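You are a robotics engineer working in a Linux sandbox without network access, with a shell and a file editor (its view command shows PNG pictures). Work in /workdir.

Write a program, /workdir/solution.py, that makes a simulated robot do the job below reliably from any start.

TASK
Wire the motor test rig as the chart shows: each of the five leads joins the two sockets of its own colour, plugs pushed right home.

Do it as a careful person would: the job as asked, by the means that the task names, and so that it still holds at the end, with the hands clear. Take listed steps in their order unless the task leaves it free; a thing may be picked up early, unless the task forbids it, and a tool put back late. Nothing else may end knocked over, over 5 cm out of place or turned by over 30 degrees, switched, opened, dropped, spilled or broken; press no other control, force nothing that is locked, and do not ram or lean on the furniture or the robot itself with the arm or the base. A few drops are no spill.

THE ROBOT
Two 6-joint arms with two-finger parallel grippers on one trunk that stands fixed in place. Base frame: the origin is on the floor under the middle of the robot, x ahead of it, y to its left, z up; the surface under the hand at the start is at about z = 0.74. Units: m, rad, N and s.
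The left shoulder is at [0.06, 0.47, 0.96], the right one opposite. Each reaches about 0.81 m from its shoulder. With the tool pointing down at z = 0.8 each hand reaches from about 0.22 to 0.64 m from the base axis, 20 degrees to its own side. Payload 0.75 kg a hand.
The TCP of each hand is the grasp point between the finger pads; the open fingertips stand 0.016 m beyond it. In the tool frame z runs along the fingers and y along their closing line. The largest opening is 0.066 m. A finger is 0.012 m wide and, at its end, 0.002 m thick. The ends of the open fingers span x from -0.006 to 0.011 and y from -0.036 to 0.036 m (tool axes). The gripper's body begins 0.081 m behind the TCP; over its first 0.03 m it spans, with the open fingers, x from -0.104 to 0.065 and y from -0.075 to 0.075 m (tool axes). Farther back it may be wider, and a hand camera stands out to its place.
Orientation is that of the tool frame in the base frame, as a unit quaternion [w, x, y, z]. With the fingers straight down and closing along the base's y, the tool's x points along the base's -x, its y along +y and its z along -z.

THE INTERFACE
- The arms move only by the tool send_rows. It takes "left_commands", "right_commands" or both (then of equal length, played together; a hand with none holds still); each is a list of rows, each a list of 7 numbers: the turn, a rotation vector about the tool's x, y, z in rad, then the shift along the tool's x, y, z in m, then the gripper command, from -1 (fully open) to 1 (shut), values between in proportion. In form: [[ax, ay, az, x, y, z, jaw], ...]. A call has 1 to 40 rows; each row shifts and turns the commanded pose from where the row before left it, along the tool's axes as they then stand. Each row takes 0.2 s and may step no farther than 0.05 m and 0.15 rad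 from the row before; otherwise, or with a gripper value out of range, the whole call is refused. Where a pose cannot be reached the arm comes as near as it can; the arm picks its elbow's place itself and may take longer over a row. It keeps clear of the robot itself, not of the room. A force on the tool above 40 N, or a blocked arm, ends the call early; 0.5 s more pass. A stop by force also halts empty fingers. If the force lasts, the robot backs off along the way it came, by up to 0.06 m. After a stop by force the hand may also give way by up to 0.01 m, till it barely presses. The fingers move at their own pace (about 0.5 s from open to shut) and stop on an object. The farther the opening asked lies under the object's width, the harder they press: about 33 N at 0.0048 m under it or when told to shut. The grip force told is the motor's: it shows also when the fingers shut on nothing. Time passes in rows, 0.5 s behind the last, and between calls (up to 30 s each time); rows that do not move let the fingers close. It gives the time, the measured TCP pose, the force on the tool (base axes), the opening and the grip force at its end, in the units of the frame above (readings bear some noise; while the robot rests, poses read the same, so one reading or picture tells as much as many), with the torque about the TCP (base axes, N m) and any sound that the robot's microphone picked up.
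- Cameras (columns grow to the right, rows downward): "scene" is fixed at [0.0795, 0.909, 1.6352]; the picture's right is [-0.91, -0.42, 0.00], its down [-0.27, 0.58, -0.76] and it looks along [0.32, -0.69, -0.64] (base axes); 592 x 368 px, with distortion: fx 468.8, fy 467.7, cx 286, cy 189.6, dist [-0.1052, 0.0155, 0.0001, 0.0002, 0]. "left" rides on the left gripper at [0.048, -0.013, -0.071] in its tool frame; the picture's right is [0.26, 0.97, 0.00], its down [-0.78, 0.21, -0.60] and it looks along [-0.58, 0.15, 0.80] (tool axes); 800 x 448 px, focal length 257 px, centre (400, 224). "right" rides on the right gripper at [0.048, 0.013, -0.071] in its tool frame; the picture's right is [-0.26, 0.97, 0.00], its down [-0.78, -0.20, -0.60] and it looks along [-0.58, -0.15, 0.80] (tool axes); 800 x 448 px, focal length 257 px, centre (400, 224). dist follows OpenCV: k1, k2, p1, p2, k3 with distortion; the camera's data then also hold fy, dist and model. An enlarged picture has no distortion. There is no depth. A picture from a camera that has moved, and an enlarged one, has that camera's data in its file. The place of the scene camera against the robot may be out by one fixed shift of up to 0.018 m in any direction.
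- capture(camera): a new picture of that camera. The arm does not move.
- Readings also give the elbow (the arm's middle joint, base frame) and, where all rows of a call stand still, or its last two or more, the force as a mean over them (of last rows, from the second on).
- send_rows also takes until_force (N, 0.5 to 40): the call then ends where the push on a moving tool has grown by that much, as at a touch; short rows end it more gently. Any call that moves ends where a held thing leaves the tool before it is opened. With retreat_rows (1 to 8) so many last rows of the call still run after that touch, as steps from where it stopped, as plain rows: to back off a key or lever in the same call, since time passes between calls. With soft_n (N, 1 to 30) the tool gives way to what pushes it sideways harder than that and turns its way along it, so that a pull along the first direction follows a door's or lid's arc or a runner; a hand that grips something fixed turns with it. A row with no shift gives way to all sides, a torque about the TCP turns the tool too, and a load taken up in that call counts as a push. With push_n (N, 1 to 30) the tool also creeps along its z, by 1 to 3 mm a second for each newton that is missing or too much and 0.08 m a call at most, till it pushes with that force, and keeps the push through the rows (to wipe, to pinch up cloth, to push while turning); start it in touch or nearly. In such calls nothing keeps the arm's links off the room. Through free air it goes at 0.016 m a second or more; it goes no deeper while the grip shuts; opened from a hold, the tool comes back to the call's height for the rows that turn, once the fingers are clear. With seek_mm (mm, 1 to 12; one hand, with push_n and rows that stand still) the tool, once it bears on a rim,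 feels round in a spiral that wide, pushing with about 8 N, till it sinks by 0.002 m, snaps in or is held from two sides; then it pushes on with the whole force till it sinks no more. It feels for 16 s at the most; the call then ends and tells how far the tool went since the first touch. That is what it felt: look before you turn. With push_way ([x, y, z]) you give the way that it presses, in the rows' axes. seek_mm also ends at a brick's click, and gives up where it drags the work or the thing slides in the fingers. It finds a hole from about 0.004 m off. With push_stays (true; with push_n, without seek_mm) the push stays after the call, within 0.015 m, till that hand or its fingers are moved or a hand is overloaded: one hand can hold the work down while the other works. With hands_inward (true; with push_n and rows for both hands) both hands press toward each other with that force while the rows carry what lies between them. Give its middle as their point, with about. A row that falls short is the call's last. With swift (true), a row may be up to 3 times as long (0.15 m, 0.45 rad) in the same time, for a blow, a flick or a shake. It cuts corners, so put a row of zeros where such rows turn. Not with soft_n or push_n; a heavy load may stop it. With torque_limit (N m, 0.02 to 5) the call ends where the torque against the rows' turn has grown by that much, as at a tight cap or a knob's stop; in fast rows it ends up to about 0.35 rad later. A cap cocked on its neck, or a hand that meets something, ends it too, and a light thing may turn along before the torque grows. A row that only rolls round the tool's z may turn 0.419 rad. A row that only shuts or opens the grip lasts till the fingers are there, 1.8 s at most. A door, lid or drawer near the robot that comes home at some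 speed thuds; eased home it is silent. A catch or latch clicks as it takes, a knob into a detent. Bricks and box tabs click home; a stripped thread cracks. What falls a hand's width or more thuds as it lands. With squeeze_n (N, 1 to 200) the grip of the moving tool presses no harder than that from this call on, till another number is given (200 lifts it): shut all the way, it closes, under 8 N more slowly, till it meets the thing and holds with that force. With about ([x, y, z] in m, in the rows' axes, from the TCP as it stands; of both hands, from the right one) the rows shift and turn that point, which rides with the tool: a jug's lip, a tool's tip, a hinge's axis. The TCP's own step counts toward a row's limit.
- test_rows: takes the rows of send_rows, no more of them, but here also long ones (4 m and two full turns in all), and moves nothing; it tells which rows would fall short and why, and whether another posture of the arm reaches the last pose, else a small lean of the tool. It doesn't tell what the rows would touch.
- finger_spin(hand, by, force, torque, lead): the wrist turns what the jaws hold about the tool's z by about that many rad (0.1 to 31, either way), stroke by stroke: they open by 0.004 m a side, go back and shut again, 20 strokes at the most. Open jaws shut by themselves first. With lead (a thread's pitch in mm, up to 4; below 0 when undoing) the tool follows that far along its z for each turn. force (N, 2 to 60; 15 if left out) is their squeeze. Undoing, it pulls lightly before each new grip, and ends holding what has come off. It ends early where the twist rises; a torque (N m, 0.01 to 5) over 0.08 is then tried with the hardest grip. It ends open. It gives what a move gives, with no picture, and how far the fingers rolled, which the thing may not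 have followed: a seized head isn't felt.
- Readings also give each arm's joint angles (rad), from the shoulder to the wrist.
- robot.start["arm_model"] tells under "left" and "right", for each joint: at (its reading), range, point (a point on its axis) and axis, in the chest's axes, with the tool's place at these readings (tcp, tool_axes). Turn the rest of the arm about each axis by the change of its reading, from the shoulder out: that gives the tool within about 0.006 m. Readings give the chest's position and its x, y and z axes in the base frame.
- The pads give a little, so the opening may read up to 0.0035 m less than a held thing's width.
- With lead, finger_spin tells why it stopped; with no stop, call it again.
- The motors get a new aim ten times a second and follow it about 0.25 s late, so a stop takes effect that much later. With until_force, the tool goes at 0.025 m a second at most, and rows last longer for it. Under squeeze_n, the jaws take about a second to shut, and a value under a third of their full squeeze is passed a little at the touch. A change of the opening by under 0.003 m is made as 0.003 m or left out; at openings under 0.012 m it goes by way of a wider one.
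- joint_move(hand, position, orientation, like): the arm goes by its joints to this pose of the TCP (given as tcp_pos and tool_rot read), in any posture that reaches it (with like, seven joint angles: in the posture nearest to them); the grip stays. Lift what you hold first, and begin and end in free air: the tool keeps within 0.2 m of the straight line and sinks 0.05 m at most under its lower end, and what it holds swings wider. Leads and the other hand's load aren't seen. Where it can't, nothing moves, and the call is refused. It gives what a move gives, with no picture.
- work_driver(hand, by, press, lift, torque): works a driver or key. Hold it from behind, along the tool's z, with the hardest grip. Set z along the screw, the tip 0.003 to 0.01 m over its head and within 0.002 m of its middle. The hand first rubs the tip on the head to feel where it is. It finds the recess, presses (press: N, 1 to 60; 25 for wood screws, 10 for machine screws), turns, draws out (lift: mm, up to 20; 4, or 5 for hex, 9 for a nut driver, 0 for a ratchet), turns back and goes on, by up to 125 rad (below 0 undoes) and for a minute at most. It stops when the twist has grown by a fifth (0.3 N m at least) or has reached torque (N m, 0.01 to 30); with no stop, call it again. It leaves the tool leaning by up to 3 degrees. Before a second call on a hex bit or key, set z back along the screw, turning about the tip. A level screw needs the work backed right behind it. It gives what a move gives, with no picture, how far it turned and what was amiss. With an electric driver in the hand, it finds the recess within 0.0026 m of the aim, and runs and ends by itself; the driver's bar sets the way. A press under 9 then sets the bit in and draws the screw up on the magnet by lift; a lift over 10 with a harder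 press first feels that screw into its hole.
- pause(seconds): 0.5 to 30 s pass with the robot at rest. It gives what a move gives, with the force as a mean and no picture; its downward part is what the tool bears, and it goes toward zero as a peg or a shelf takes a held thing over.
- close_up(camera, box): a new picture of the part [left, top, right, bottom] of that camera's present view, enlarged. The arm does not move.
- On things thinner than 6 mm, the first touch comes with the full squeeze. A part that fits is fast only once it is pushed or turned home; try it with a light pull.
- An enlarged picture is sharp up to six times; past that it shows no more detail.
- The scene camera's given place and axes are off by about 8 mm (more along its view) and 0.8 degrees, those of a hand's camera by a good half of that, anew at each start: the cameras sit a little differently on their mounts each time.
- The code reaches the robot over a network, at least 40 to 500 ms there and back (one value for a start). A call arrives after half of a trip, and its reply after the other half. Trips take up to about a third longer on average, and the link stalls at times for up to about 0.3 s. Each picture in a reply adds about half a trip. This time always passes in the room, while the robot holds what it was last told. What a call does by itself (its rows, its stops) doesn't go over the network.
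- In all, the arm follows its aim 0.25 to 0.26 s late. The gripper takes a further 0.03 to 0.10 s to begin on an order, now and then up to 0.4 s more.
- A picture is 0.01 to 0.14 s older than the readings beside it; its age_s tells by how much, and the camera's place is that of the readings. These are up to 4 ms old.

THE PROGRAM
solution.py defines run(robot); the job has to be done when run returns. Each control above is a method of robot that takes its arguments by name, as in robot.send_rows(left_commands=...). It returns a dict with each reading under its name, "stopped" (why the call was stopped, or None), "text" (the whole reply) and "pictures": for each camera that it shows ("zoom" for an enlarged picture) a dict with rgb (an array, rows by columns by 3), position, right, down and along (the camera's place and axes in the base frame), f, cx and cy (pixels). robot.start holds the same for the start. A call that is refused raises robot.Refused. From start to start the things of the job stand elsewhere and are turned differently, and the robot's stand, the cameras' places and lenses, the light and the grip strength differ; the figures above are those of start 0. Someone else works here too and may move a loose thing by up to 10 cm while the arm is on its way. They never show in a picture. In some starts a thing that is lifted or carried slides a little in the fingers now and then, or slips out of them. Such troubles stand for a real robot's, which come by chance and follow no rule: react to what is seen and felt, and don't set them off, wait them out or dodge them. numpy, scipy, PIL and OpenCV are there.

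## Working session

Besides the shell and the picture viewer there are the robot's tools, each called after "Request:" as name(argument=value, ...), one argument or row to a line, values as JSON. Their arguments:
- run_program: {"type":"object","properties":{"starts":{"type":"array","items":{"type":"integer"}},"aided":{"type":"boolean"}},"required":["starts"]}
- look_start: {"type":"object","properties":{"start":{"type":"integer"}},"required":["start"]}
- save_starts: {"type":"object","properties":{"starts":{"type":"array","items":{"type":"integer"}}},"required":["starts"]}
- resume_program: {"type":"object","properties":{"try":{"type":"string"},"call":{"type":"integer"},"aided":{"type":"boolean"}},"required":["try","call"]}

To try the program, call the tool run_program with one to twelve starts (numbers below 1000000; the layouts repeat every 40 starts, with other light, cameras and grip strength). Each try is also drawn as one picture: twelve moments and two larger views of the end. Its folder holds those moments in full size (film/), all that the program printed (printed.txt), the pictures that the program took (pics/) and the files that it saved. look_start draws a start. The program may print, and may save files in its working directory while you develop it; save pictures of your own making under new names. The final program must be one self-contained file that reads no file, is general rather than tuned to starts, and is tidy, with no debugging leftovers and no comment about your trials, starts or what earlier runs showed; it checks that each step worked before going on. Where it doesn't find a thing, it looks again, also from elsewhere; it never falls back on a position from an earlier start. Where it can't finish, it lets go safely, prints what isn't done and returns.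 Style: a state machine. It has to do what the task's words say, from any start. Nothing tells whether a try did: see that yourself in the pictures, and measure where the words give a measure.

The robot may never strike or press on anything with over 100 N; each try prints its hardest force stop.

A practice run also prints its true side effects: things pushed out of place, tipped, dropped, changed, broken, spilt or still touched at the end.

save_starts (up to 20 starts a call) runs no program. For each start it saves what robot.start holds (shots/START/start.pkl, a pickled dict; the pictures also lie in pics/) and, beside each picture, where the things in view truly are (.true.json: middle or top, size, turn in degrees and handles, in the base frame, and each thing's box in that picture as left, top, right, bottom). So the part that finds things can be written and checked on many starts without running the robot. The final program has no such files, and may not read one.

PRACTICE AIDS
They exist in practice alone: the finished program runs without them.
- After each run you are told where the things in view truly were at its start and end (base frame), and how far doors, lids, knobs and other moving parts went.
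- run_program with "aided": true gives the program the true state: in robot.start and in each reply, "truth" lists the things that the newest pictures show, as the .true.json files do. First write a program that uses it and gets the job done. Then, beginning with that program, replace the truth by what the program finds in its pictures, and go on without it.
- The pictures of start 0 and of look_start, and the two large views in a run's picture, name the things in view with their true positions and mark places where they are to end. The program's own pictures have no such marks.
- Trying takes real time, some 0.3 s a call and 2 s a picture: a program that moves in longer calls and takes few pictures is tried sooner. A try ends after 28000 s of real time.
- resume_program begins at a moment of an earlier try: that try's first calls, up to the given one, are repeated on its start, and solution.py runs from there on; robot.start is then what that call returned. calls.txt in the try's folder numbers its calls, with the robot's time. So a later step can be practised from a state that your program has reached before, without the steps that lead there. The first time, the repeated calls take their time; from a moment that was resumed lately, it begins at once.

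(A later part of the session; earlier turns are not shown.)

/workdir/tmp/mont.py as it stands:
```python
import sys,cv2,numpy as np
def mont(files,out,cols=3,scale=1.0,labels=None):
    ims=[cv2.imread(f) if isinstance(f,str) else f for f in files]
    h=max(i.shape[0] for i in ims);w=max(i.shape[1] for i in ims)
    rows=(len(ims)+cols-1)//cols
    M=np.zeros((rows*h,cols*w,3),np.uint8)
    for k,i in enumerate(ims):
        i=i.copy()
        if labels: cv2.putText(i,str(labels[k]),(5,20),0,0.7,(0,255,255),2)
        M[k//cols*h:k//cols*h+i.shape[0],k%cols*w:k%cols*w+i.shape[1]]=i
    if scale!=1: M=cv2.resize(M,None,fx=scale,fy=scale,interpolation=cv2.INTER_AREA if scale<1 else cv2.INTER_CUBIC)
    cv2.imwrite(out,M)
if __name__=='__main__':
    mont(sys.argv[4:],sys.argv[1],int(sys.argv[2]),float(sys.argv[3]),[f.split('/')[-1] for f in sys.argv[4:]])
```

View /workdir/tmp/a.png

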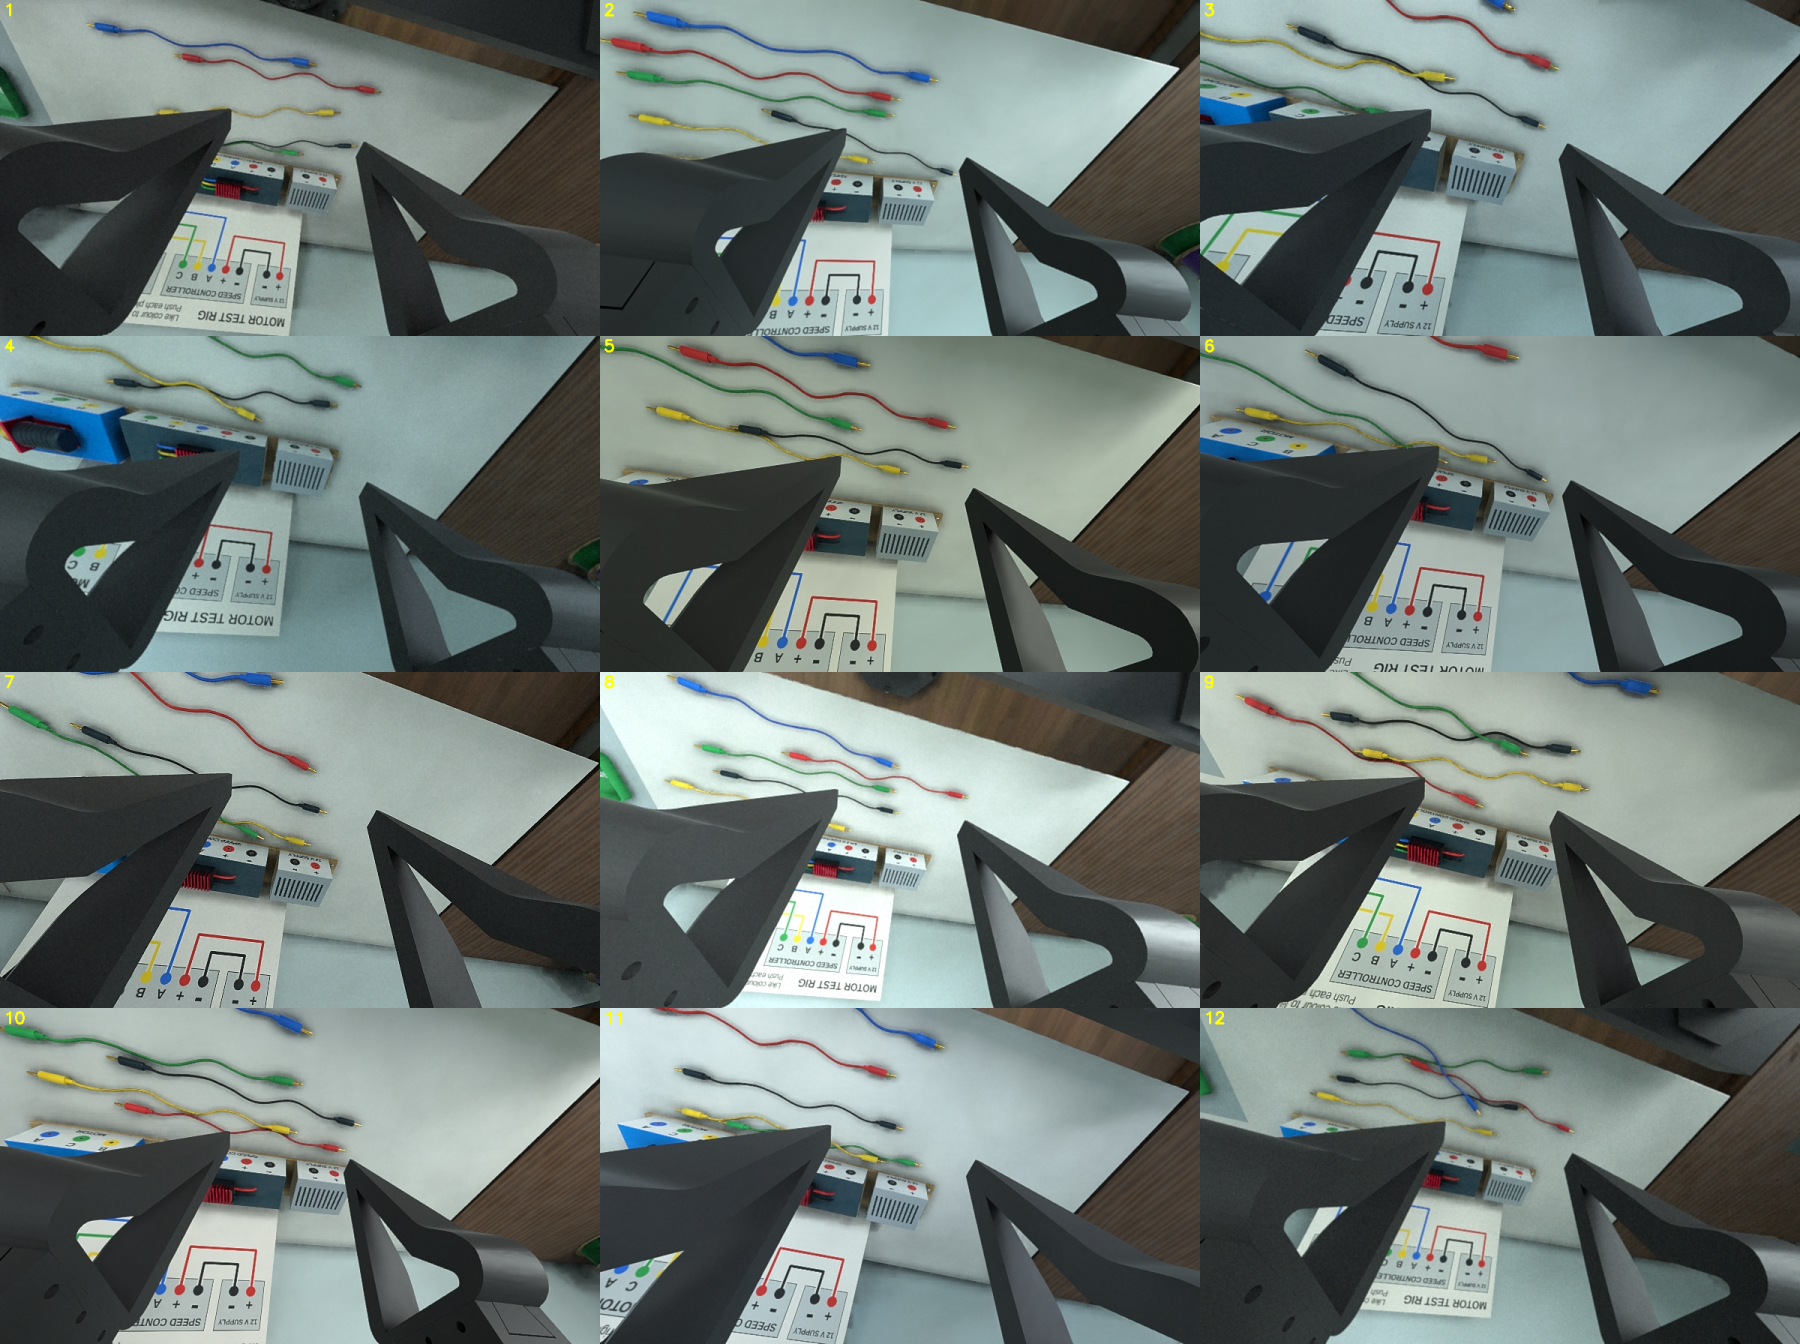

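```bash
mkdir -p /workdir/src; cd /workdir; cat > src/00_head.py <<'E'
"""Wire the motor test rig: put both plugs of each lead into the sockets of its colour."""
import itertools

import cv2
import numpy as np
from scipy import ndimage
from scipy.optimize import least_squares
from scipy.spatial.transform import Rotation

HANDS = ("left", "right")
OTHER = {"left": "right", "right": "left"}
X, Y, Z = np.eye(3)
DEG = np.pi / 180


# ---------------------------------------------------------------- geometry

def unit(v):
    v = np.asarray(v, float)
    return v / np.linalg.norm(v, axis=-1, keepdims=True)


def rot(vector):
    return cv2.Rodrigues(np.asarray(vector, float))[0]


def turn_of(R):
    return Rotation.from_matrix(R).as_rotvec()


def frame(R=np.eye(3), p=(0, 0, 0)):
    T = np.eye(4)
    T[:3, :3], T[:3, 3] = R, p
    return T


def inverse(T):
    return frame(T[:3, :3].T, -T[:3, :3].T @ T[:3, 3])


def apply(T, points):
    return np.asarray(points, float) @ T[:3, :3].T + T[:3, 3]


def nudge(x):
    """The frame with rotation vector x[:3] and shift x[3:6]."""
    return frame(rot(x[:3]), x[3:6])


def shifted(T, shift):
    return frame(T[:3, :3], T[:3, 3] + shift)


def gap(A, B):
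    """Distance and angle between two frames."""
    return np.linalg.norm(A[:3, 3] - B[:3, 3]), np.linalg.norm(turn_of(A[:3, :3].T @ B[:3, :3]))


def blend(A, B, s):
    R = A[:3, :3] @ rot(s * turn_of(A[:3, :3].T @ B[:3, :3]))
    return frame(R, (1 - s) * A[:3, 3] + s * B[:3, 3])


def tool_axes(heading, tilt, roll=0.0):
    """Tool axes for a level plug that points along `heading`: the fingers lean forward
    by `tilt` and the hand is rolled about the plug by `roll`."""
    return rot(Z * heading) @ rot(X * roll) @ rot(-Y * tilt) @ np.diag([-1.0, 1.0, -1.0])


class Kinematics:
    """Six joints with a spherical wrist, taken from the robot's own arm model."""

    def __init__(self, model, chest):
        real = [0, 1, 3, 4, 5, 6]
        points = np.array(model["point"])[real]
        axes = np.array(model["axis"])[real]
        tcp = np.array(model["tcp"])
        for j, angle in enumerate(np.array(model["at"])[real]):
            R = rot(-angle * unit(axes[j]))
            points[j + 1:] = (points[j + 1:] - points[j]) @ R.T + points[j]
            axes[j + 1:] = axes[j + 1:] @ R.T
            tcp = R @ (tcp - points[j]) + points[j]
        self.limits = np.array(model["range"])[real]
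        self.signs = np.sign(axes.sum(axis=1))
        self.shoulder = points[1] + chest
        self.upper = (points[2] - points[1]) * [1, 0, 1]
        self.fore = points[4, 2] - points[2, 2]
        self.hand = tcp[2] - points[4, 2]

    def chain(self, q):
        """The frames after each joint, and the tool's."""
        a = np.asarray(q) * self.signs
        links = [(self.shoulder, Z), (0 * Z, Y), (self.upper, Y), (0 * Z, Z), (self.fore * Z, Y), (0 * Z, Z)]
        T, frames = np.eye(4), []
        for (shift, axis), angle in zip(links, a):
            T = T @ frame(rot(axis * angle), shift)
            frames.append(T)
        return frames + [T @ frame(p=self.hand * Z)]

    def forward(self, q):
        return self.chain(q)[-1]

    def solve(self, T):
        """Joint angles with the elbow up and the wrist bent downward, or None out of reach."""
        w = T[:3, 3] - self.hand * T[:3, 2] - self.shoulder
        upper, reach = np.linalg.norm(self.upper), np.linalg.norm(w)
        bend = (reach ** 2 - upper ** 2 - self.fore ** 2) / (2 * upper * self.fore)
        if abs(bend) >= 1:
            return None
        bend, offset = np.arccos(bend), np.arctan2(self.upper[0], self.upper[2])
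        waist = np.arctan2(w[1], w[0])
        lift = (np.arctan2(np.hypot(w[0], w[1]), w[2]) - offset
                - np.arctan2(self.fore * np.sin(bend), upper + self.fore * np.cos(bend)))
        M = (rot(Z * waist) @ rot(Y * (lift + bend + offset))).T @ T[:3, :3]
        wrist = [np.arctan2(M[1, 2], M[0, 2]), np.arccos(np.clip(M[2, 2], -1, 1)), np.arctan2(M[2, 1], -M[2, 0])]
        return np.array([waist, lift, bend + offset] + wrist) * self.signs
E
cat > tmp/explib.py <<'E'
import pickle
def reading_pose(r,h):
    q=r[h+'_tool_rot']; return frame(Rotation.from_quat(list(q[1:])+[q[0]]).as_matrix(),r[h+'_tcp_pos'])
def joints(r,h): return np.array(r[h+'_joint angles'])[[0,1,3,4,5,6]]
class Exp:
    def __init__(s,robot):
        s.robot=robot; s.r=robot.start; s.log=[]
        s.cmd={h:reading_pose(s.r,h) for h in HANDS}; s.jaw={h:-1 for h in HANDS}
        s.kin={h:Kinematics(s.r['arm_model'][h],np.array(s.r['chest position'])) for h in HANDS} if 'arm_model' in s.r else None
    def rows(s,A,B,jaw,step=0.03,astep=0.12):
        d,a=gap(A,B); n=int(max(1,np.ceil(d/step),np.ceil(a/astep))); out=[]
        for i in range(n):
            D=inverse(blend(A,B,i/n))@blend(A,B,(i+1)/n)
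            out.append([float(x) for x in list(turn_of(D[:3,:3]))+list(D[:3,3])+[jaw]])
        return out
    def go(s,h,T,jaw=None,still=0,step=0.03,quiet=False,**k):
        if jaw is not None: s.jaw[h]=jaw
        R=s.rows(s.cmd[h],T,s.jaw[h],step)+[[0,0,0,0,0,0,s.jaw[h]]]*still
        while R:
            s.r=s.robot.send_rows(**{h+'_commands':R[:40]},**k); R=R[40:]
        s.cmd[h]=T; M=reading_pose(s.r,h)
        if not quiet: print(h,np.round(T[:3,3],4),'err',np.round((M-T)[:3,3]*1000,1),np.round(turn_of(M[:3,:3]@T[:3,:3].T)/DEG,2),'F',s.r[h+'_ft_force'],'w',s.r[h+'_gripper_width'],s.r['stopped'])
        return s.r
    def shot(s,cam,box=None,tag=''):
        r=s.robot.capture(camera=cam) if box is None else s.robot.close_up(camera=cam,box=[float(b) for b in box])
        p=dict(r['pictures'][cam if box is None else 'zoom']); p['cam']=cam; p['box']=box; p['tag']=tag
        p['r']={k:v for k,v in s.r.items() if k not in('pictures','text')}; p['truth']=r.get('truth'); p['keys']=list(r)
        s.log.append(p); return p
    def save(s): pickle.dump(s.log,open('log.pkl','wb'))
CAM={'left':frame(np.array([[0.2565,0.9665,0],[-0.7757,0.2059,-0.5966],[-0.5767,0.153,0.8025]]).T,[0.048,-0.0128,-0.0712]),
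     'right':frame(np.array([[-0.2565,0.9665,0],[-0.7757,-0.2059,-0.5966],[-0.5767,-0.153,0.8025]]).T,[0.048,0.0128,-0.0708])}
def aim(h,target,heading,tilt,dist,px=(410,100),roll=0):
    R=tool_axes(heading*DEG,tilt*DEG,roll*DEG)
    v=apply(CAM[h],dist*unit([(px[0]-400)/257,(px[1]-224)/257,1]))
    return frame(R,np.array(target)-R@v)
E
cat > tmp/build.sh <<'E'
#!/bin/bash
# usage: build.sh [experiment.py]
cd /workdir
if [ -n "$1" ]; then cat $(ls src/[0-8]*.py) tmp/explib.py $1 > solution.py; else cat src/*.py > solution.py; fi
python3 -c "import ast;ast.parse(open('/workdir/solution.py').read())" && wc -l solution.py
E
chmod +x tmp/build.sh
cat > tmp/e1.py <<'E'
def run(robot):
    e=Exp(robot)
    for h in HANDS: print(e.kin[h].solve(e.cmd[h]),joints(e.r,h),gap(e.kin[h].forward(joints(e.r,h)),e.cmd[h]))
    park={h:frame(tool_axes(0,0),[0.28,0.42*s,1.0]) for h,s in(('left',1),('right',-1))}
    e.go('right',park['right'])
    for h,s in(('left',1),('right',-1)):
        views=[((0.47,0.0,0.76),0,10,0.36),((0.45,0.0,0.76),-30*s,20,0.36),((0.5,0.0,0.76),-20*s,35,0.36),((0.48,0.0,0.76),-50*s,35,0.36),
               ((0.56,0.15*s,0.775),0,40,0.2),((0.56,0.1*s,0.775),-30*s,40,0.2),((0.56,0.0,0.775),-20*s,45,0.2),((0.56,0.0,0.775),-60*s,40,0.2),
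               ((0.56,-0.1*s,0.775),-60*s,45,0.25),((0.56,0.15*s,0.775),20*s,30,0.2),((0.56,0.15*s,0.775),-70*s,30,0.2)]
        for tg,hd,tl,d in views:
            T=aim(h,tg,hd,tl,d); q=e.kin[h].solve(T)
            if q is None or q[2]<0.5 or q[4]<0.25: print('skip',tg,hd,tl,q); continue
            e.go(h,T,still=3); e.shot(h)
            if d<0.3: e.shot(h,[260,20,560,188])
        T=aim(h,(0.35,0.2*s,0.745),0,0,0.2); e.go(h,T,still=3)
        for jaw in(-1,0,0.5,1):
            e.go(h,T,jaw=jaw,still=3); e.shot(h,tag='fing'); e.shot(h,[290,100,540,240],tag='fingz')
        e.go(h,T,jaw=-1)
        c=(0.325,0.214,0.745) if h=='left' else (0.363,-0.122,0.745)
        e.go(h,aim(h,c,0,0,0.13),still=3); e.shot(h); e.shot(h,[310,45,510,157],tag='plug')
        e.go(h,park[h])
    print(e.log[-1]['keys'])
    e.save()
E
tmp/build.sh tmp/e1.py
```

```text
174 solution.py
```

Request:
run_program(
  starts=[0],
  aided=true,
)

```text
start 0: the program ran to its end; ended at 109 s after 91 calls; force stops 0; side effects: none; picture: runs/005_start0/film.png
truly, at the start (base frame, m): blue lead middle [0.299, 0.099, 0.742]; blue plug middle [0.285, 0.267, 0.745], turned 6.0 degrees; blue plug middle [0.314, -0.07, 0.745], turned 5.0 degrees; red lead middle [0.344, 0.046, 0.742]; red plug middle [0.325, 0.214, 0.745], turned -180.0 degrees; red plug middle [0.363, -0.122, 0.745], turned -10.0 degrees; green lead middle [0.431, -0.106, 0.742]; green plug middle [0.422, 0.063, 0.745], turned -177.0 degrees; green plug middle [0.44, -0.274, 0.745], turned 4.0 degrees; black lead middle [0.453, 0.155, 0.742]; black plug middle [0.4, 0.315, 0.745], turned -162.0 degrees; black plug middle [0.508, -0.005, 0.745], turned 20.0 degrees; yellow lead middle [0.435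, 0.052, 0.742]; yellow plug middle [0.404, 0.218, 0.745], turned -171.0 degrees; yellow plug middle [0.466, -0.114, 0.745], turned 47.0 degrees; scrap tray middle [0.5, -0.425, 0.751], turned -90.0 degrees
truly, at the end (base frame, m): blue lead middle [0.299, 0.099, 0.742]; blue plug middle [0.285, 0.267, 0.745], turned 6.0 degrees; blue plug middle [0.314, -0.07, 0.745], turned 5.0 degrees; red lead middle [0.344, 0.046, 0.742]; red plug middle [0.325, 0.214, 0.745], turned -180.0 degrees; red plug middle [0.363, -0.122, 0.745], turned -10.0 degrees; green lead middle [0.431, -0.106, 0.742]; green plug middle [0.422, 0.063, 0.745], turned -177.0 degrees; green plug middle [0.44, -0.274, 0.745], turned 4.0 degrees; black lead middle [0.453, 0.155, 0.742]; black plug middle [0.4, 0.315, 0.745], turned -162.0 degrees; yellow lead middle [0.435, 0.052, 0.742]; yellow plug middle [0.404, 0.218, 0.745], turned -171.0 degrees; clutch nut middle [0.36, -0.52, 0.746], turned -90.0 degrees; scrap tray middle [0.5, -0.425, 0.751], turned -90.0 degrees; drive unit middle [0.48, -0.588, 0.79], turned -90.0 degrees
ft [0.3634 0.1964 0.8701] err [ 1.8 -0.2 -3.4] [ 0.34  0.46 -0.23] F [4.2, -4.2, -1.6] w 0.016 None
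left [0.3634 0.1964 0.8701] err [ 1.6 -0.4 -3.5] [0.46 0.34 0.  ] F [4.3, -3.9, -2.3] w 0.0 None
left [0.3634 0.1964 0.8701] err [ 1.  -0.4 -3.2] [0.34 0.23 0.  ] F [4.8, -3.9, -1.7] w 0.0659 None
left [0.3505 0.2161 0.8014] err [ 3.  -3.8  4.6] [-0.34 -0.46 -0.11] F [0.3, -1.6, 3.9] w 0.0659 None
left [0.28 0.42 1.  ] err [-2.  -0.3 -4.4] [-0.34  0.69  0.  ] F [-1.1, -0.7, -4.0] w 0.0659 None
skip (0.47, 0.0, 0.76) 0 10 None
right [ 0.3532 -0.0647  1.0183] err [ 0.4 -3.9 -0.3] [-0.07  0.22 -0.59] F [-5.9, -9.2, -4.0] w 0.0659 None
right [ 0.3343 -0.0684  0.9795] err [ 2.2 -0.8 -4.6] [-0.62  0.15 -0.14] F [3.8, 5.1, -2.5] w 0.0659 None
right [ 0.3707 -0.1421  0.9795] err [ 0.   1.4 -2.8] [0.02 0.46 0.08] F [6.6, 6.9, 0.9] w 0.0659 None
right [ 0.4868 -0.1599  0.8774] err [-2.5 -1.7 -0.1] [ 0.04  0.38 -0.11] F [-5.8, -7.6, 2.0] w 0.0659 None
right [ 0.5016 -0.1452  0.8774] err [-2.8  1.1 -7.7] [-0.59  1.02 -0.01] F [5.1, 2.6, -2.4] w 0.0659 None
right [ 0.4865 -0.0373  0.8706] err [-0.7 -1.8 -0.1] [-0.22  0.47 -0.12] F [-6.4, -8.7, 2.2] w 0.0659 None
right [ 0.532  -0.0683  0.8774] err [-4.1  1.5 -0.4] [0.15 0.66 0.07] F [-9.2, -5.6, 1.6] w 0.0659 None
right [ 0.5063 -0.0114  0.8986] err [-1.4 -1.9 -2.2] [-0.51  0.71  0.15] F [-7.6, -7.6, 0.7] w 0.0659 None
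right [ 0.5056 -0.1407  0.8886] err [-4.2  2.1 -0.1] [-0.08  0.39  0.53] F [-9.1, -8.1, 1.0] w 0.0659 None
right [ 0.5507 -0.2044  0.8886] err [-4.2  2.7 -0.8] [ 0.14  0.53 -0.  ] F [-11.2, -4.6, 0.3] w 0.0659 None
right [ 0.3598 -0.2099  0.8705] err [ 1.7  0.6 -3.9] [-0.23  0.69  0.23] F [5.0, 4.1, -3.1] w 0.0659 None
right [ 0.3598 -0.2099  0.8705] err [ 1.5  0.6 -3.8] [-0.23  0.69  0.23] F [4.6, 3.9, -2.7] w 0.0659 None
right [ 0.3598 -0.2099  0.8705] err [ 1.3  0.4 -3.7] [0.11 0.34 0.23] F [7.1, 5.3, -0.8] w 0.033 None
right [ 0.3598 -0.2099  0.8705] err [ 1.   0.3 -3.8] [0.11 0.34 0.23] F [5.3, 5.0, -3.2] w 0.017 None
right [ 0.3598 -0.2099  0.8705] err [ 0.7  0.2 -3.6] [0.   0.46 0.23] F [3.1, 2.7, -2.3] w 0.0 None
right [ 0.3598 -0.2099  0.8705] err [ 1.2  0.7 -3.5] [0.23 0.23 0.23] F [0.7, 2.6, 0.3] w 0.0656 None
right [ 0.3861 -0.1329  0.8018] err [-0.  -2.5  0.9] [0.   0.34 0.23] F [-7.0, -7.9, 1.5] w 0.0656 None
right [ 0.28 -0.42  1.  ] err [ 2.   1.8 -1.6] [0.57 0.   0.  ] F [5.6, 2.5, 1.8] w 0.0656 None
['stopped', 'text', '4.00 times; it has an f, cx and cy of its own', 'truth', 'pictures']
```

```bash
cd /workdir; head -20 runs/005_start0/printed.txt | cut -c1-220; python3 -c "
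import sys,pickle,cv2;sys.path.insert(0,'tmp')
from mont import mont
L=pickle.load(open('runs/005_start0/log.pkl','rb'))
print([(i,p['cam'][0],p['tag'],p['box'] is not None) for i,p in enumerate(L)])
g=lambda I:([L[i]['rgb'][...,::-1] for i in I],I)
a,l=g([i for i,p in enumerate(L) if p['cam']=='left' and p['tag']==''][:12]);mont(a,'tmp/a.png',3,0.8,l)
a,l=g([i for i,p in enumerate(L) if p['cam']=='left' and p['tag'] in('fingz','plug')]+[len(L)-1]);mont(a,'tmp/b.png',2,1,l)
"
```

```text
[7.06994969e-01 1.24382113e-01 1.44309816e+00 1.24927703e-03
 1.59407266e+00 7.05011581e-01] [0.707 0.124 1.442 0.002 1.595 0.703] (np.float64(0.0005023173705748048), np.float64(0.0022399664148007995))
[ 9.00463580e-01  2.59764790e-01  1.35625690e+00 -2.57467223e-04
  1.54837199e+00  8.96472293e-01] [0.901 0.26  1.356 0.    1.548 0.895] (np.float64(0.00031753424786706033), np.float64(0.002055775523011206))
right [ 0.28 -0.42  1.  ] err [ 0.9  2.4 -0.2] [ 0.57  0.11 -0.11] F [5.4, 1.9, 2.4] w 0.0659 None
skip (0.47, 0.0, 0.76) 0 10 None
left [0.3464 0.0405 1.0202] err [-1.7  3.  -0.2] [ 0.24 -0.08  0.5 ] F [-4.3, 8.4, -2.4] w 0.0659 None
left [0.3312 0.0436 0.9829] err [ 1.4 -0.2 -6.7] [ 1.17 -0.05  0.21] F [4.1, -10.6, -0.4] w 0.0659 None
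left [0.3556 0.1222 0.9829] err [ 0.1 -1.2 -3.3] [ 0.51  0.21 -0.02] F [5.1, -7.1, -0.6] w 0.0659 None
left [0.4898 0.1464 0.8794] err [-2.2  1.1  0.2] [ 0.29  0.12 -0.14] F [-6.6, 6.6, 1.4] w 0.0659 None
left [0.4974 0.1319 0.8794] err [-0.7 -0.4 -7.9] [0.81 0.89 0.37] F [5.8, -6.2, -3.8] w 0.0659 None
left [0.4845 0.0236 0.8729] err [-0.8  1.8  0.2] [ 0.68 -0.02 -0.29] F [-5.8, 8.9, 2.6] w 0.0659 None
left [0.5218 0.059  0.8794] err [-2.   0.7  0.2] [0.25 0.35 0.26] F [-9.8, 5.5, 1.5] w 0.0659 None
left [ 4.934e-01 -1.000e-04  9.015e-01] err [-1.1  1.5 -1.7] [0.62 0.28 0.03] F [-7.7, 6.0, 1.8] w 0.0659 None
left [0.5133 0.1292 0.89  ] err [-1.3 -1.3  0.7] [ 0.56  0.11 -0.77] F [-7.6, 9.6, 0.5] w 0.0659 None
left [0.5392 0.1967 0.89  ] err [-2.3 -0.9 -0.6] [-0.02  0.28 -0.08] F [-9.8, 3.1, 1.1] w 0.0659 None
left [0.3634 0.1964 0.8701] err [ 2.5 -0.2 -3.5] [ 0.46  0.34 -0.23] F [6.8, -5.8, -2.7] w 0.0659 None
left [0.3634 0.1964 0.8701] err [ 2.3 -0.1 -3.5] [ 0.46  0.34 -0.23] F [6.5, -5.5, -2.9] w 0.0659 None
left [0.3634 0.1964 0.8701] err [ 2.1 -0.2 -3.5] [ 0.46  0.34 -0.23] F [5.3, -3.6, -2.4] w 0.033 None
left [0.3634 0.1964 0.8701] err [ 1.8 -0.2 -3.4] [ 0.34  0.46 -0.23] F [4.2, -4.2, -1.6] w 0.016 None
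[(0, 'l', '', False), (1, 'l', '', False), (2, 'l', '', False), (3, 'l', '', False), (4, 'l', '', True), (5, 'l', '', False), (6, 'l', '', True), (7, 'l', '', False), (8, 'l', '', True), (9, 'l', '', False), (10, 'l', '', True), (11, 'l', '', False), (12, 'l', '', True), (13, 'l', '', False), (14, 'l', '', True), (15, 'l', '', False), (16, 'l', '', True), (17, 'l', 'fing', False), (18, 'l', 'fingz', True), (19, 'l', 'fing', False), (20, 'l', 'fingz', True), (21, 'l', 'fing', False), (22, 'l', 'fingz', True), (23, 'l', 'fing', False), (24, 'l', 'fingz', True), (25, 'l', '', False), (26, 'l', 'plug', True), (27, 'r', '', False), (28, 'r', '', False), (29, 'r', '', False), (30, 'r', '', False), (31, 'r', '', True), (32, 'r', '', False), (33, 'r', '', True), (34, 'r', '', False), (35, 'r', '', True), (36, 'r', '', False), (37, 'r', '', True), (38, 'r', '', False), (39, 'r', '', True), (40, 'r', '', False), (41, 'r', '', True), (42, 'r', '', False), (43, 'r', '', True), (44, 'r', 'fing', False), (45, 'r', 'fingz', True), (46, 'r', 'fing', False), (47, 'r', 'fingz', True), (48, 'r', 'fing', False), (49, 'r', 'fingz', True), (50, 'r', 'fing', False), (51, 'r', 'fingz', True), (52, 'r', '', False), (53, 'r', 'plug', True)]
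```

View /workdir/tmp/a.png

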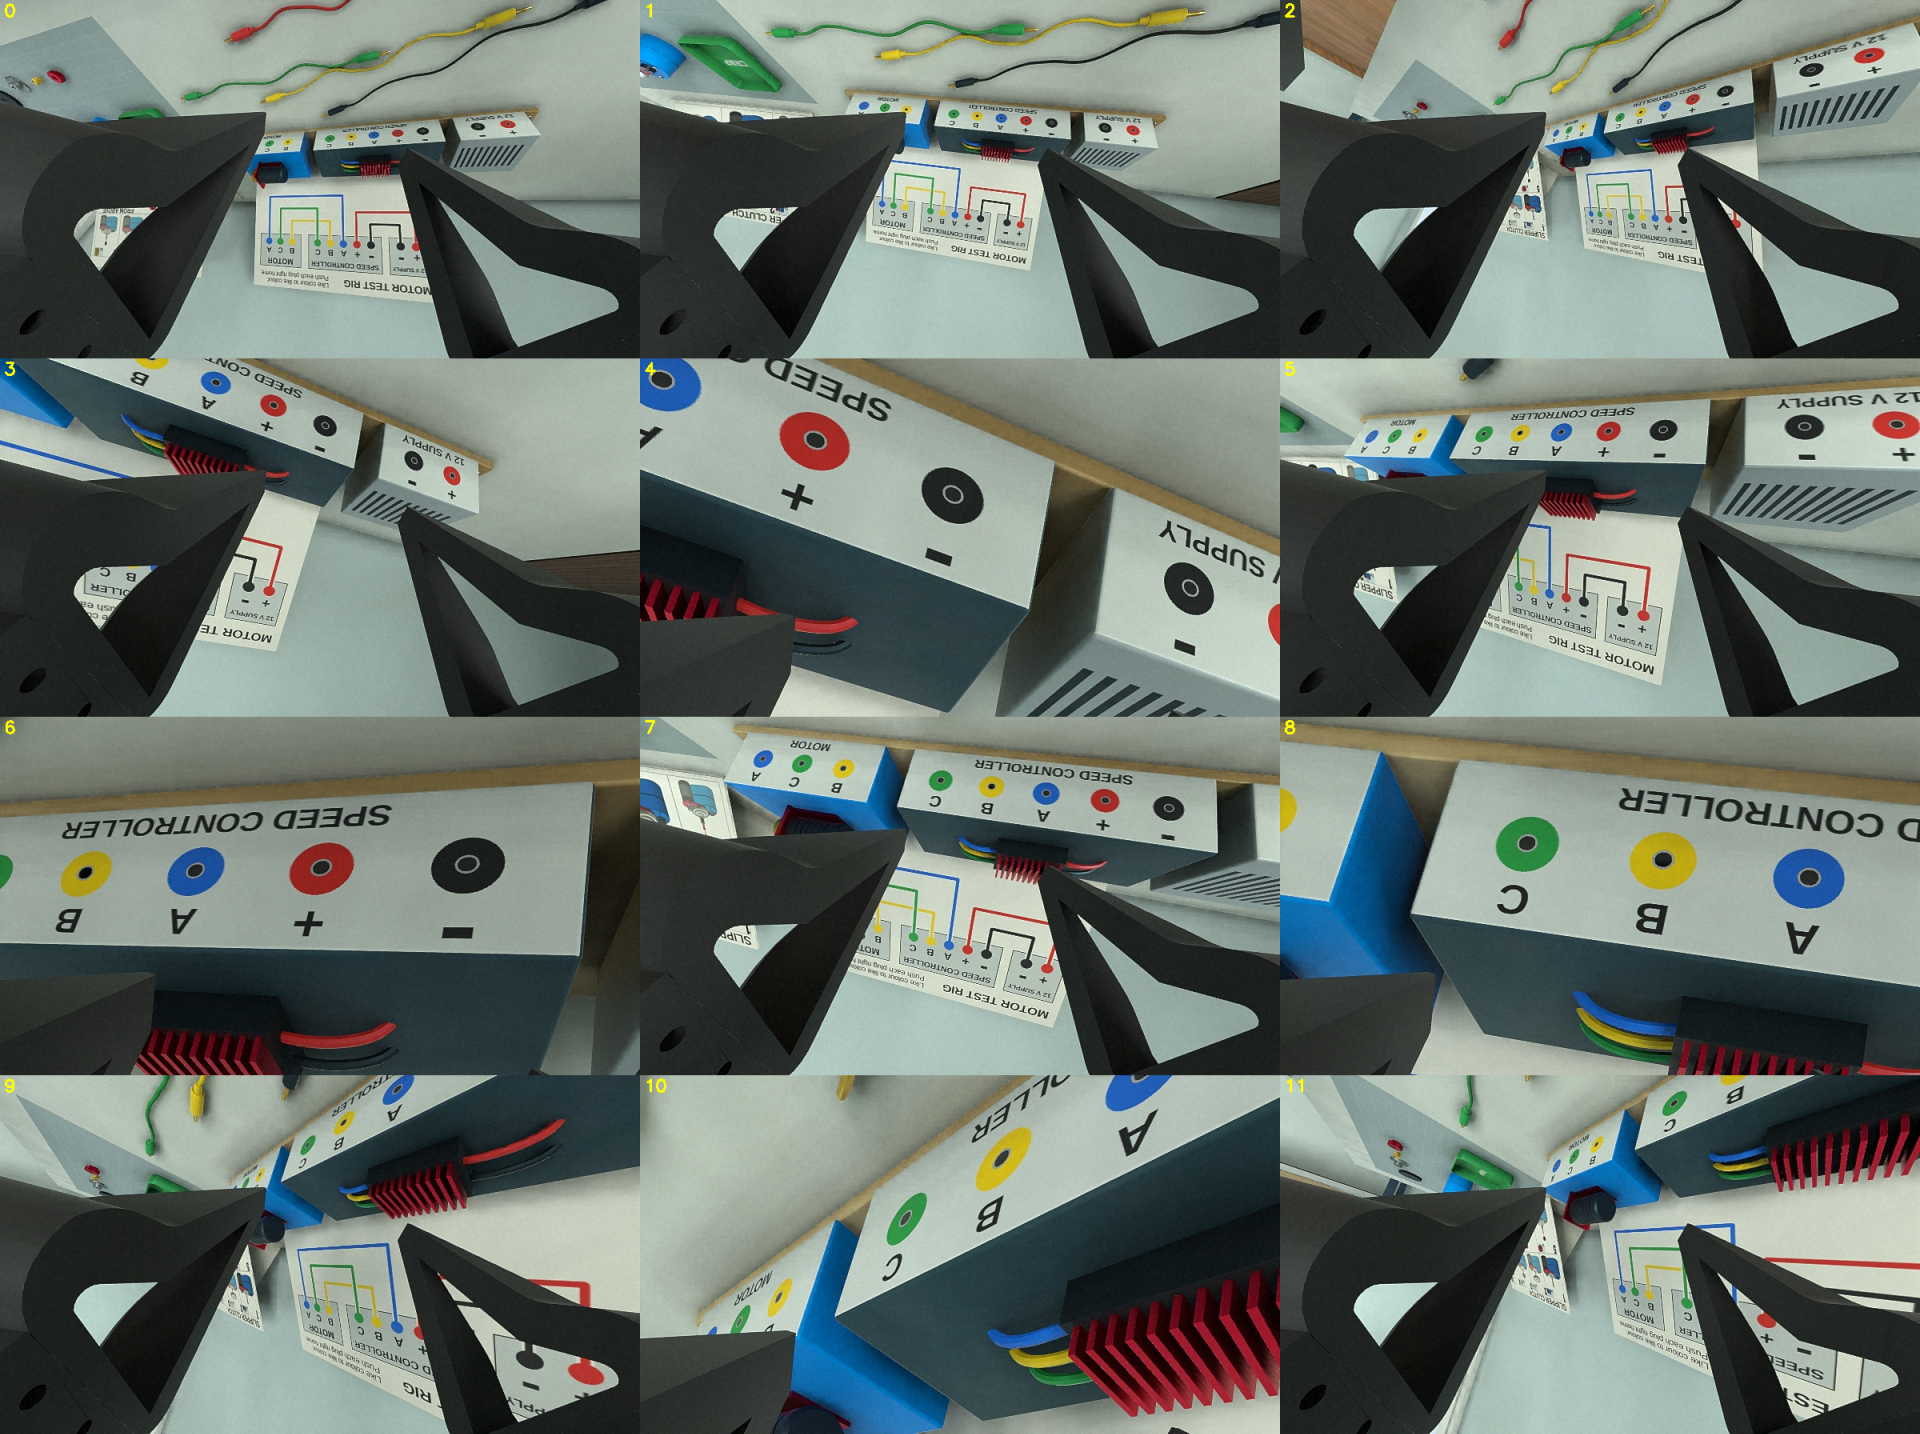

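View /workdir/tmp/b.png

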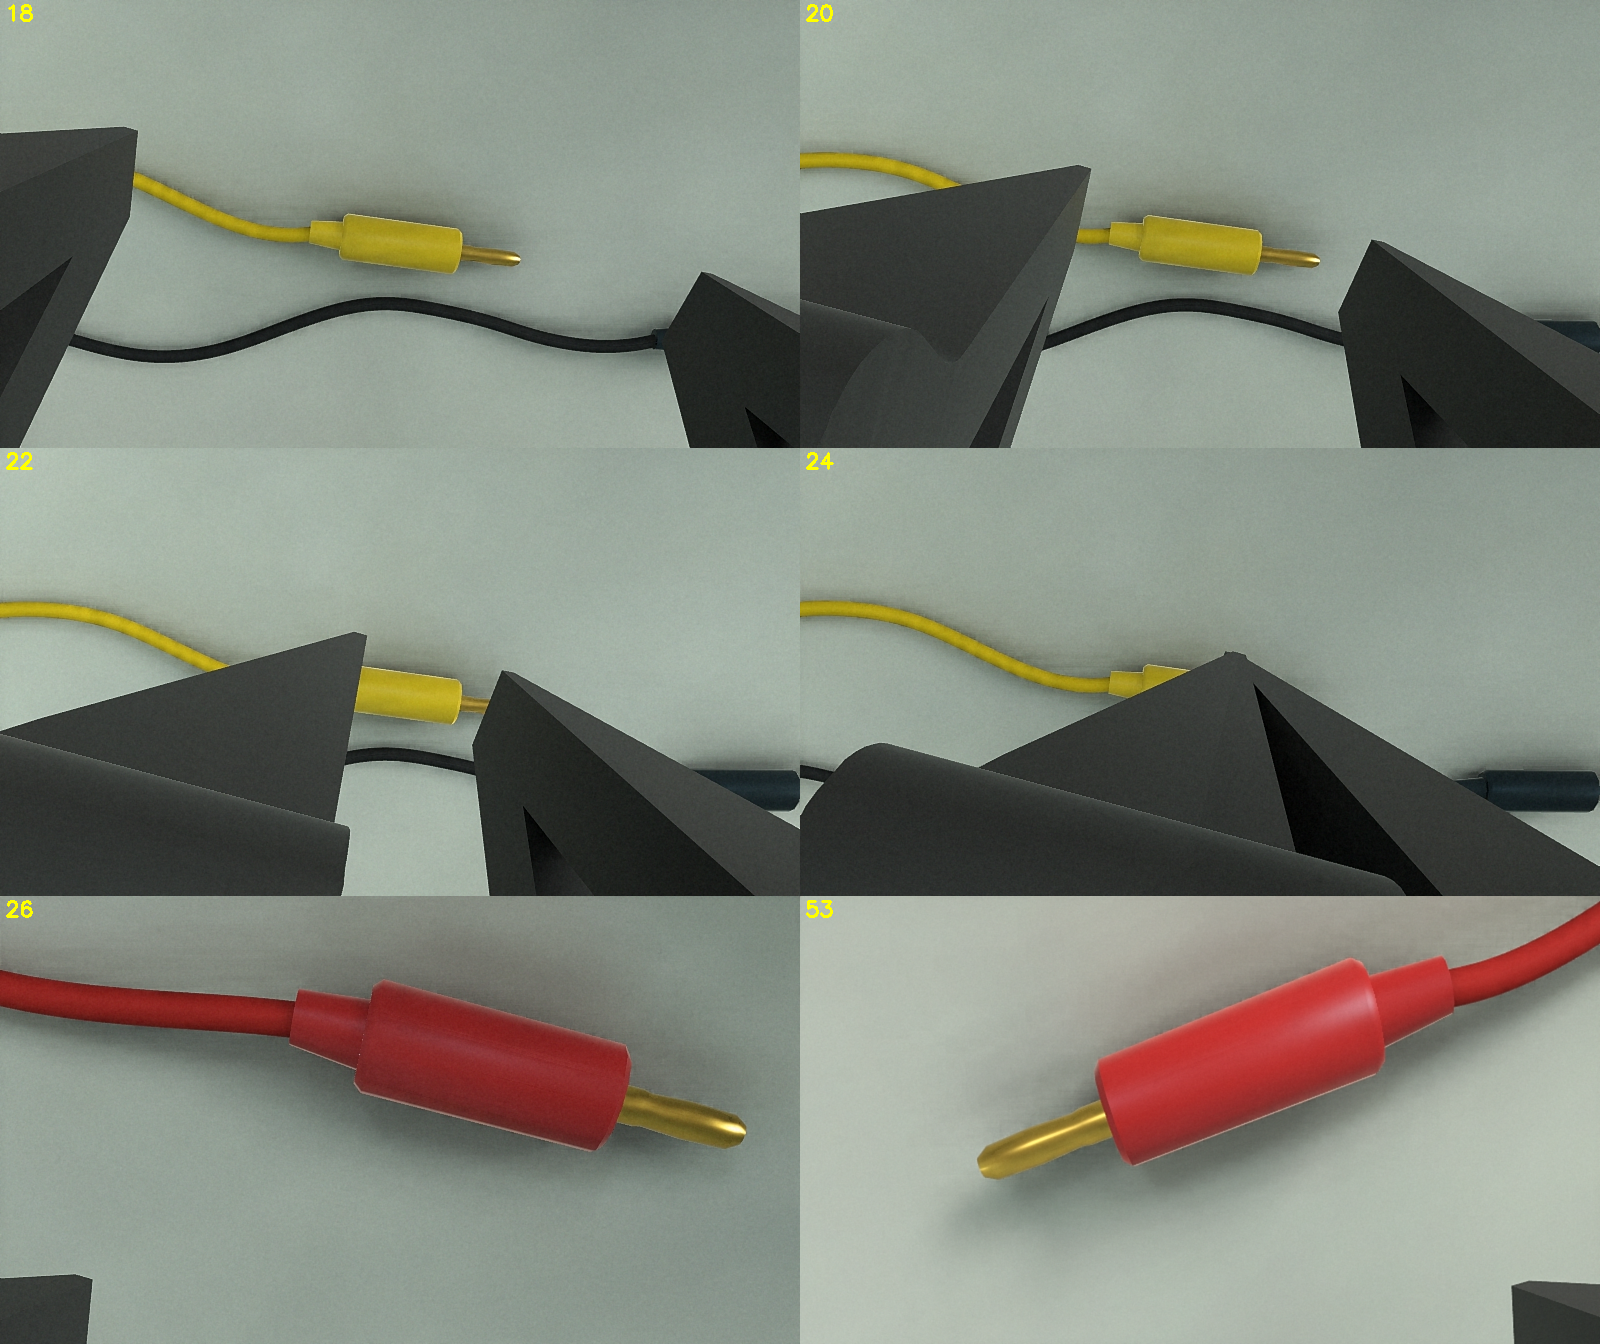

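```bash
cd /workdir; cat > tmp/lib.py <<'E'
import glob,sys,pickle,os,time
import numpy as np
np.set_printoptions(precision=4,suppress=True,linewidth=160)
for _f in sorted(glob.glob('/workdir/src/*.py'))+['/workdir/tmp/explib.py']:
    if _f.endswith('explib.py') and 'Arm' in globals(): continue
    exec(compile(open(_f).read(),_f,'exec'),globals())
sys.path.insert(0,'/workdir/tmp')
from mont import mont
def campose(p): return frame(np.array([p['right'],p['down'],p['along']]).T,p['position'])
E
cat > tmp/g1.py <<'E'
exec(open('tmp/lib.py').read())
L=pickle.load(open('runs/005_start0/log.pkl','rb'))
def blobs(p):
    rgb=p['rgb'].astype(np.float32); hsv=cv2.cvtColor(rgb/255,cv2.COLOR_RGB2HSV); H,S,V=cv2.split(hsv)
    out=[]
    w=rgb.min(2)
    for c,m in dict(red=((H<20)|(H>340))&(S>.5),yellow=(H>40)&(H<70)&(S>.5),green=(H>100)&(H<160)&(S>.45),blue=(H>200)&(H<240)&(S>.5),black=(V<.25)&(S<.4)).items():
        cs,_=cv2.findContours(m.astype(np.uint8),cv2.RETR_EXTERNAL,cv2.CHAIN_APPROX_NONE)
        for k in cs:
            if len(k)<12: continue
            (x,y),(a,b),t=cv2.fitEllipse(k); A=cv2.contourArea(k)
            if A>20 and abs(A/(np.pi*a*b/4)-1)<0.04 and a/b>0.35: out.append((c,round(x,1),round(y,1),round(a,1),round(b,1)))
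    return sorted(out,key=lambda o:o[1])
for i in (0,1,2,5,7,28): print(i,blobs(L[i]))
E
python3 tmp/g1.py; python3 -c "
import pickle,cv2
L=pickle.load(open('/workdir/runs/005_start0/log.pkl','rb'))
cv2.imwrite('/workdir/tmp/a.png',cv2.resize(L[1]['rgb'][:240,130:800,::-1],None,fx=2.8,fy=2.8,interpolation=cv2.INTER_CUBIC))"
```

```text
0 [('yellow', 46.1, 100.8, 7.1, 11.7), ('red', 70.4, 95.2, 11.3, 23.3), ('green', 336.4, 179.0, 5.6, 9.7), ('yellow', 359.6, 177.1, 5.8, 9.7), ('green', 411.9, 172.7, 6.9, 10.6), ('yellow', 438.5, 170.6, 7.2, 11.3), ('blue', 467.0, 168.4, 7.3, 12.4), ('red', 496.6, 166.0, 8.0, 12.6), ('black', 528.1, 163.4, 8.1, 13.5), ('black', 596.9, 157.9, 8.2, 16.0), ('red', 634.5, 154.9, 8.2, 17.1)]
1 [('blue', 279.6, 131.6, 8.2, 11.8), ('green', 305.6, 134.2, 8.5, 11.6), ('yellow', 332.5, 136.5, 8.8, 11.8), ('green', 391.8, 142.0, 9.8, 11.8), ('yellow', 420.9, 144.7, 10.0, 12.3), ('blue', 451.0, 147.3, 10.4, 12.7), ('red', 482.2, 150.1, 10.3, 13.0), ('black', 514.0, 153.2, 10.5, 13.6), ('black', 580.9, 159.3, 10.4, 14.7), ('red', 615.9, 162.5, 10.6, 15.2)]
2 [('red', 177.4, 131.9, 6.9, 12.6), ('yellow', 378.7, 157.7, 5.2, 10.3), ('green', 424.4, 146.4, 7.2, 11.1), ('yellow', 450.5, 140.0, 8.0, 13.1), ('blue', 480.6, 132.4, 9.3, 15.0), ('red', 515.4, 123.8, 10.6, 16.5), ('black', 556.3, 113.6, 11.7, 19.4), ('black', 663.9, 87.0, 14.9, 28.9), ('red', 736.1, 69.1, 16.6, 36.9)]
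5 [('blue', 114.1, 97.4, 8.1, 19.0), ('green', 142.9, 96.6, 9.1, 20.0), ('yellow', 174.7, 95.9, 10.8, 21.0), ('green', 254.8, 94.2, 14.0, 23.2), ('yellow', 299.9, 93.2, 16.5, 25.1), ('blue', 351.4, 92.1, 19.0, 27.3), ('black', 366.5, 69.2, 6.9, 10.2), ('red', 410.4, 90.7, 21.5, 29.6), ('black', 479.0, 89.3, 24.4, 32.9), ('black', 655.0, 85.5, 29.5, 45.9), ('red', 770.3, 82.9, 32.2, 58.0)]
7 [('blue', 153.6, 52.2, 17.5, 25.1), ('green', 202.3, 58.3, 18.7, 25.6), ('yellow', 254.1, 64.5, 20.5, 26.5), ('green', 375.5, 79.3, 23.8, 28.0), ('yellow', 439.0, 87.1, 25.5, 30.0), ('black', 469.9, 63.4, 9.6, 10.8), ('blue', 507.3, 95.5, 27.0, 31.8), ('black', 521.8, 69.1, 10.2, 11.8), ('red', 580.8, 104.4, 27.8, 34.0), ('black', 581.1, 103.9, 6.2, 8.1), ('black', 660.5, 114.2, 28.9, 36.5)]
28 [('red', 76.4, 246.8, 11.2, 18.1), ('blue', 256.6, 135.8, 10.3, 15.2), ('green', 291.7, 135.5, 9.6, 13.8), ('yellow', 325.2, 135.3, 10.5, 13.6), ('green', 390.9, 135.0, 8.6, 12.2), ('yellow', 419.9, 134.8, 9.0, 12.2), ('blue', 447.5, 134.7, 8.4, 11.8), ('red', 474.0, 134.5, 7.7, 10.9), ('black', 499.5, 134.4, 7.1, 10.1)]
```

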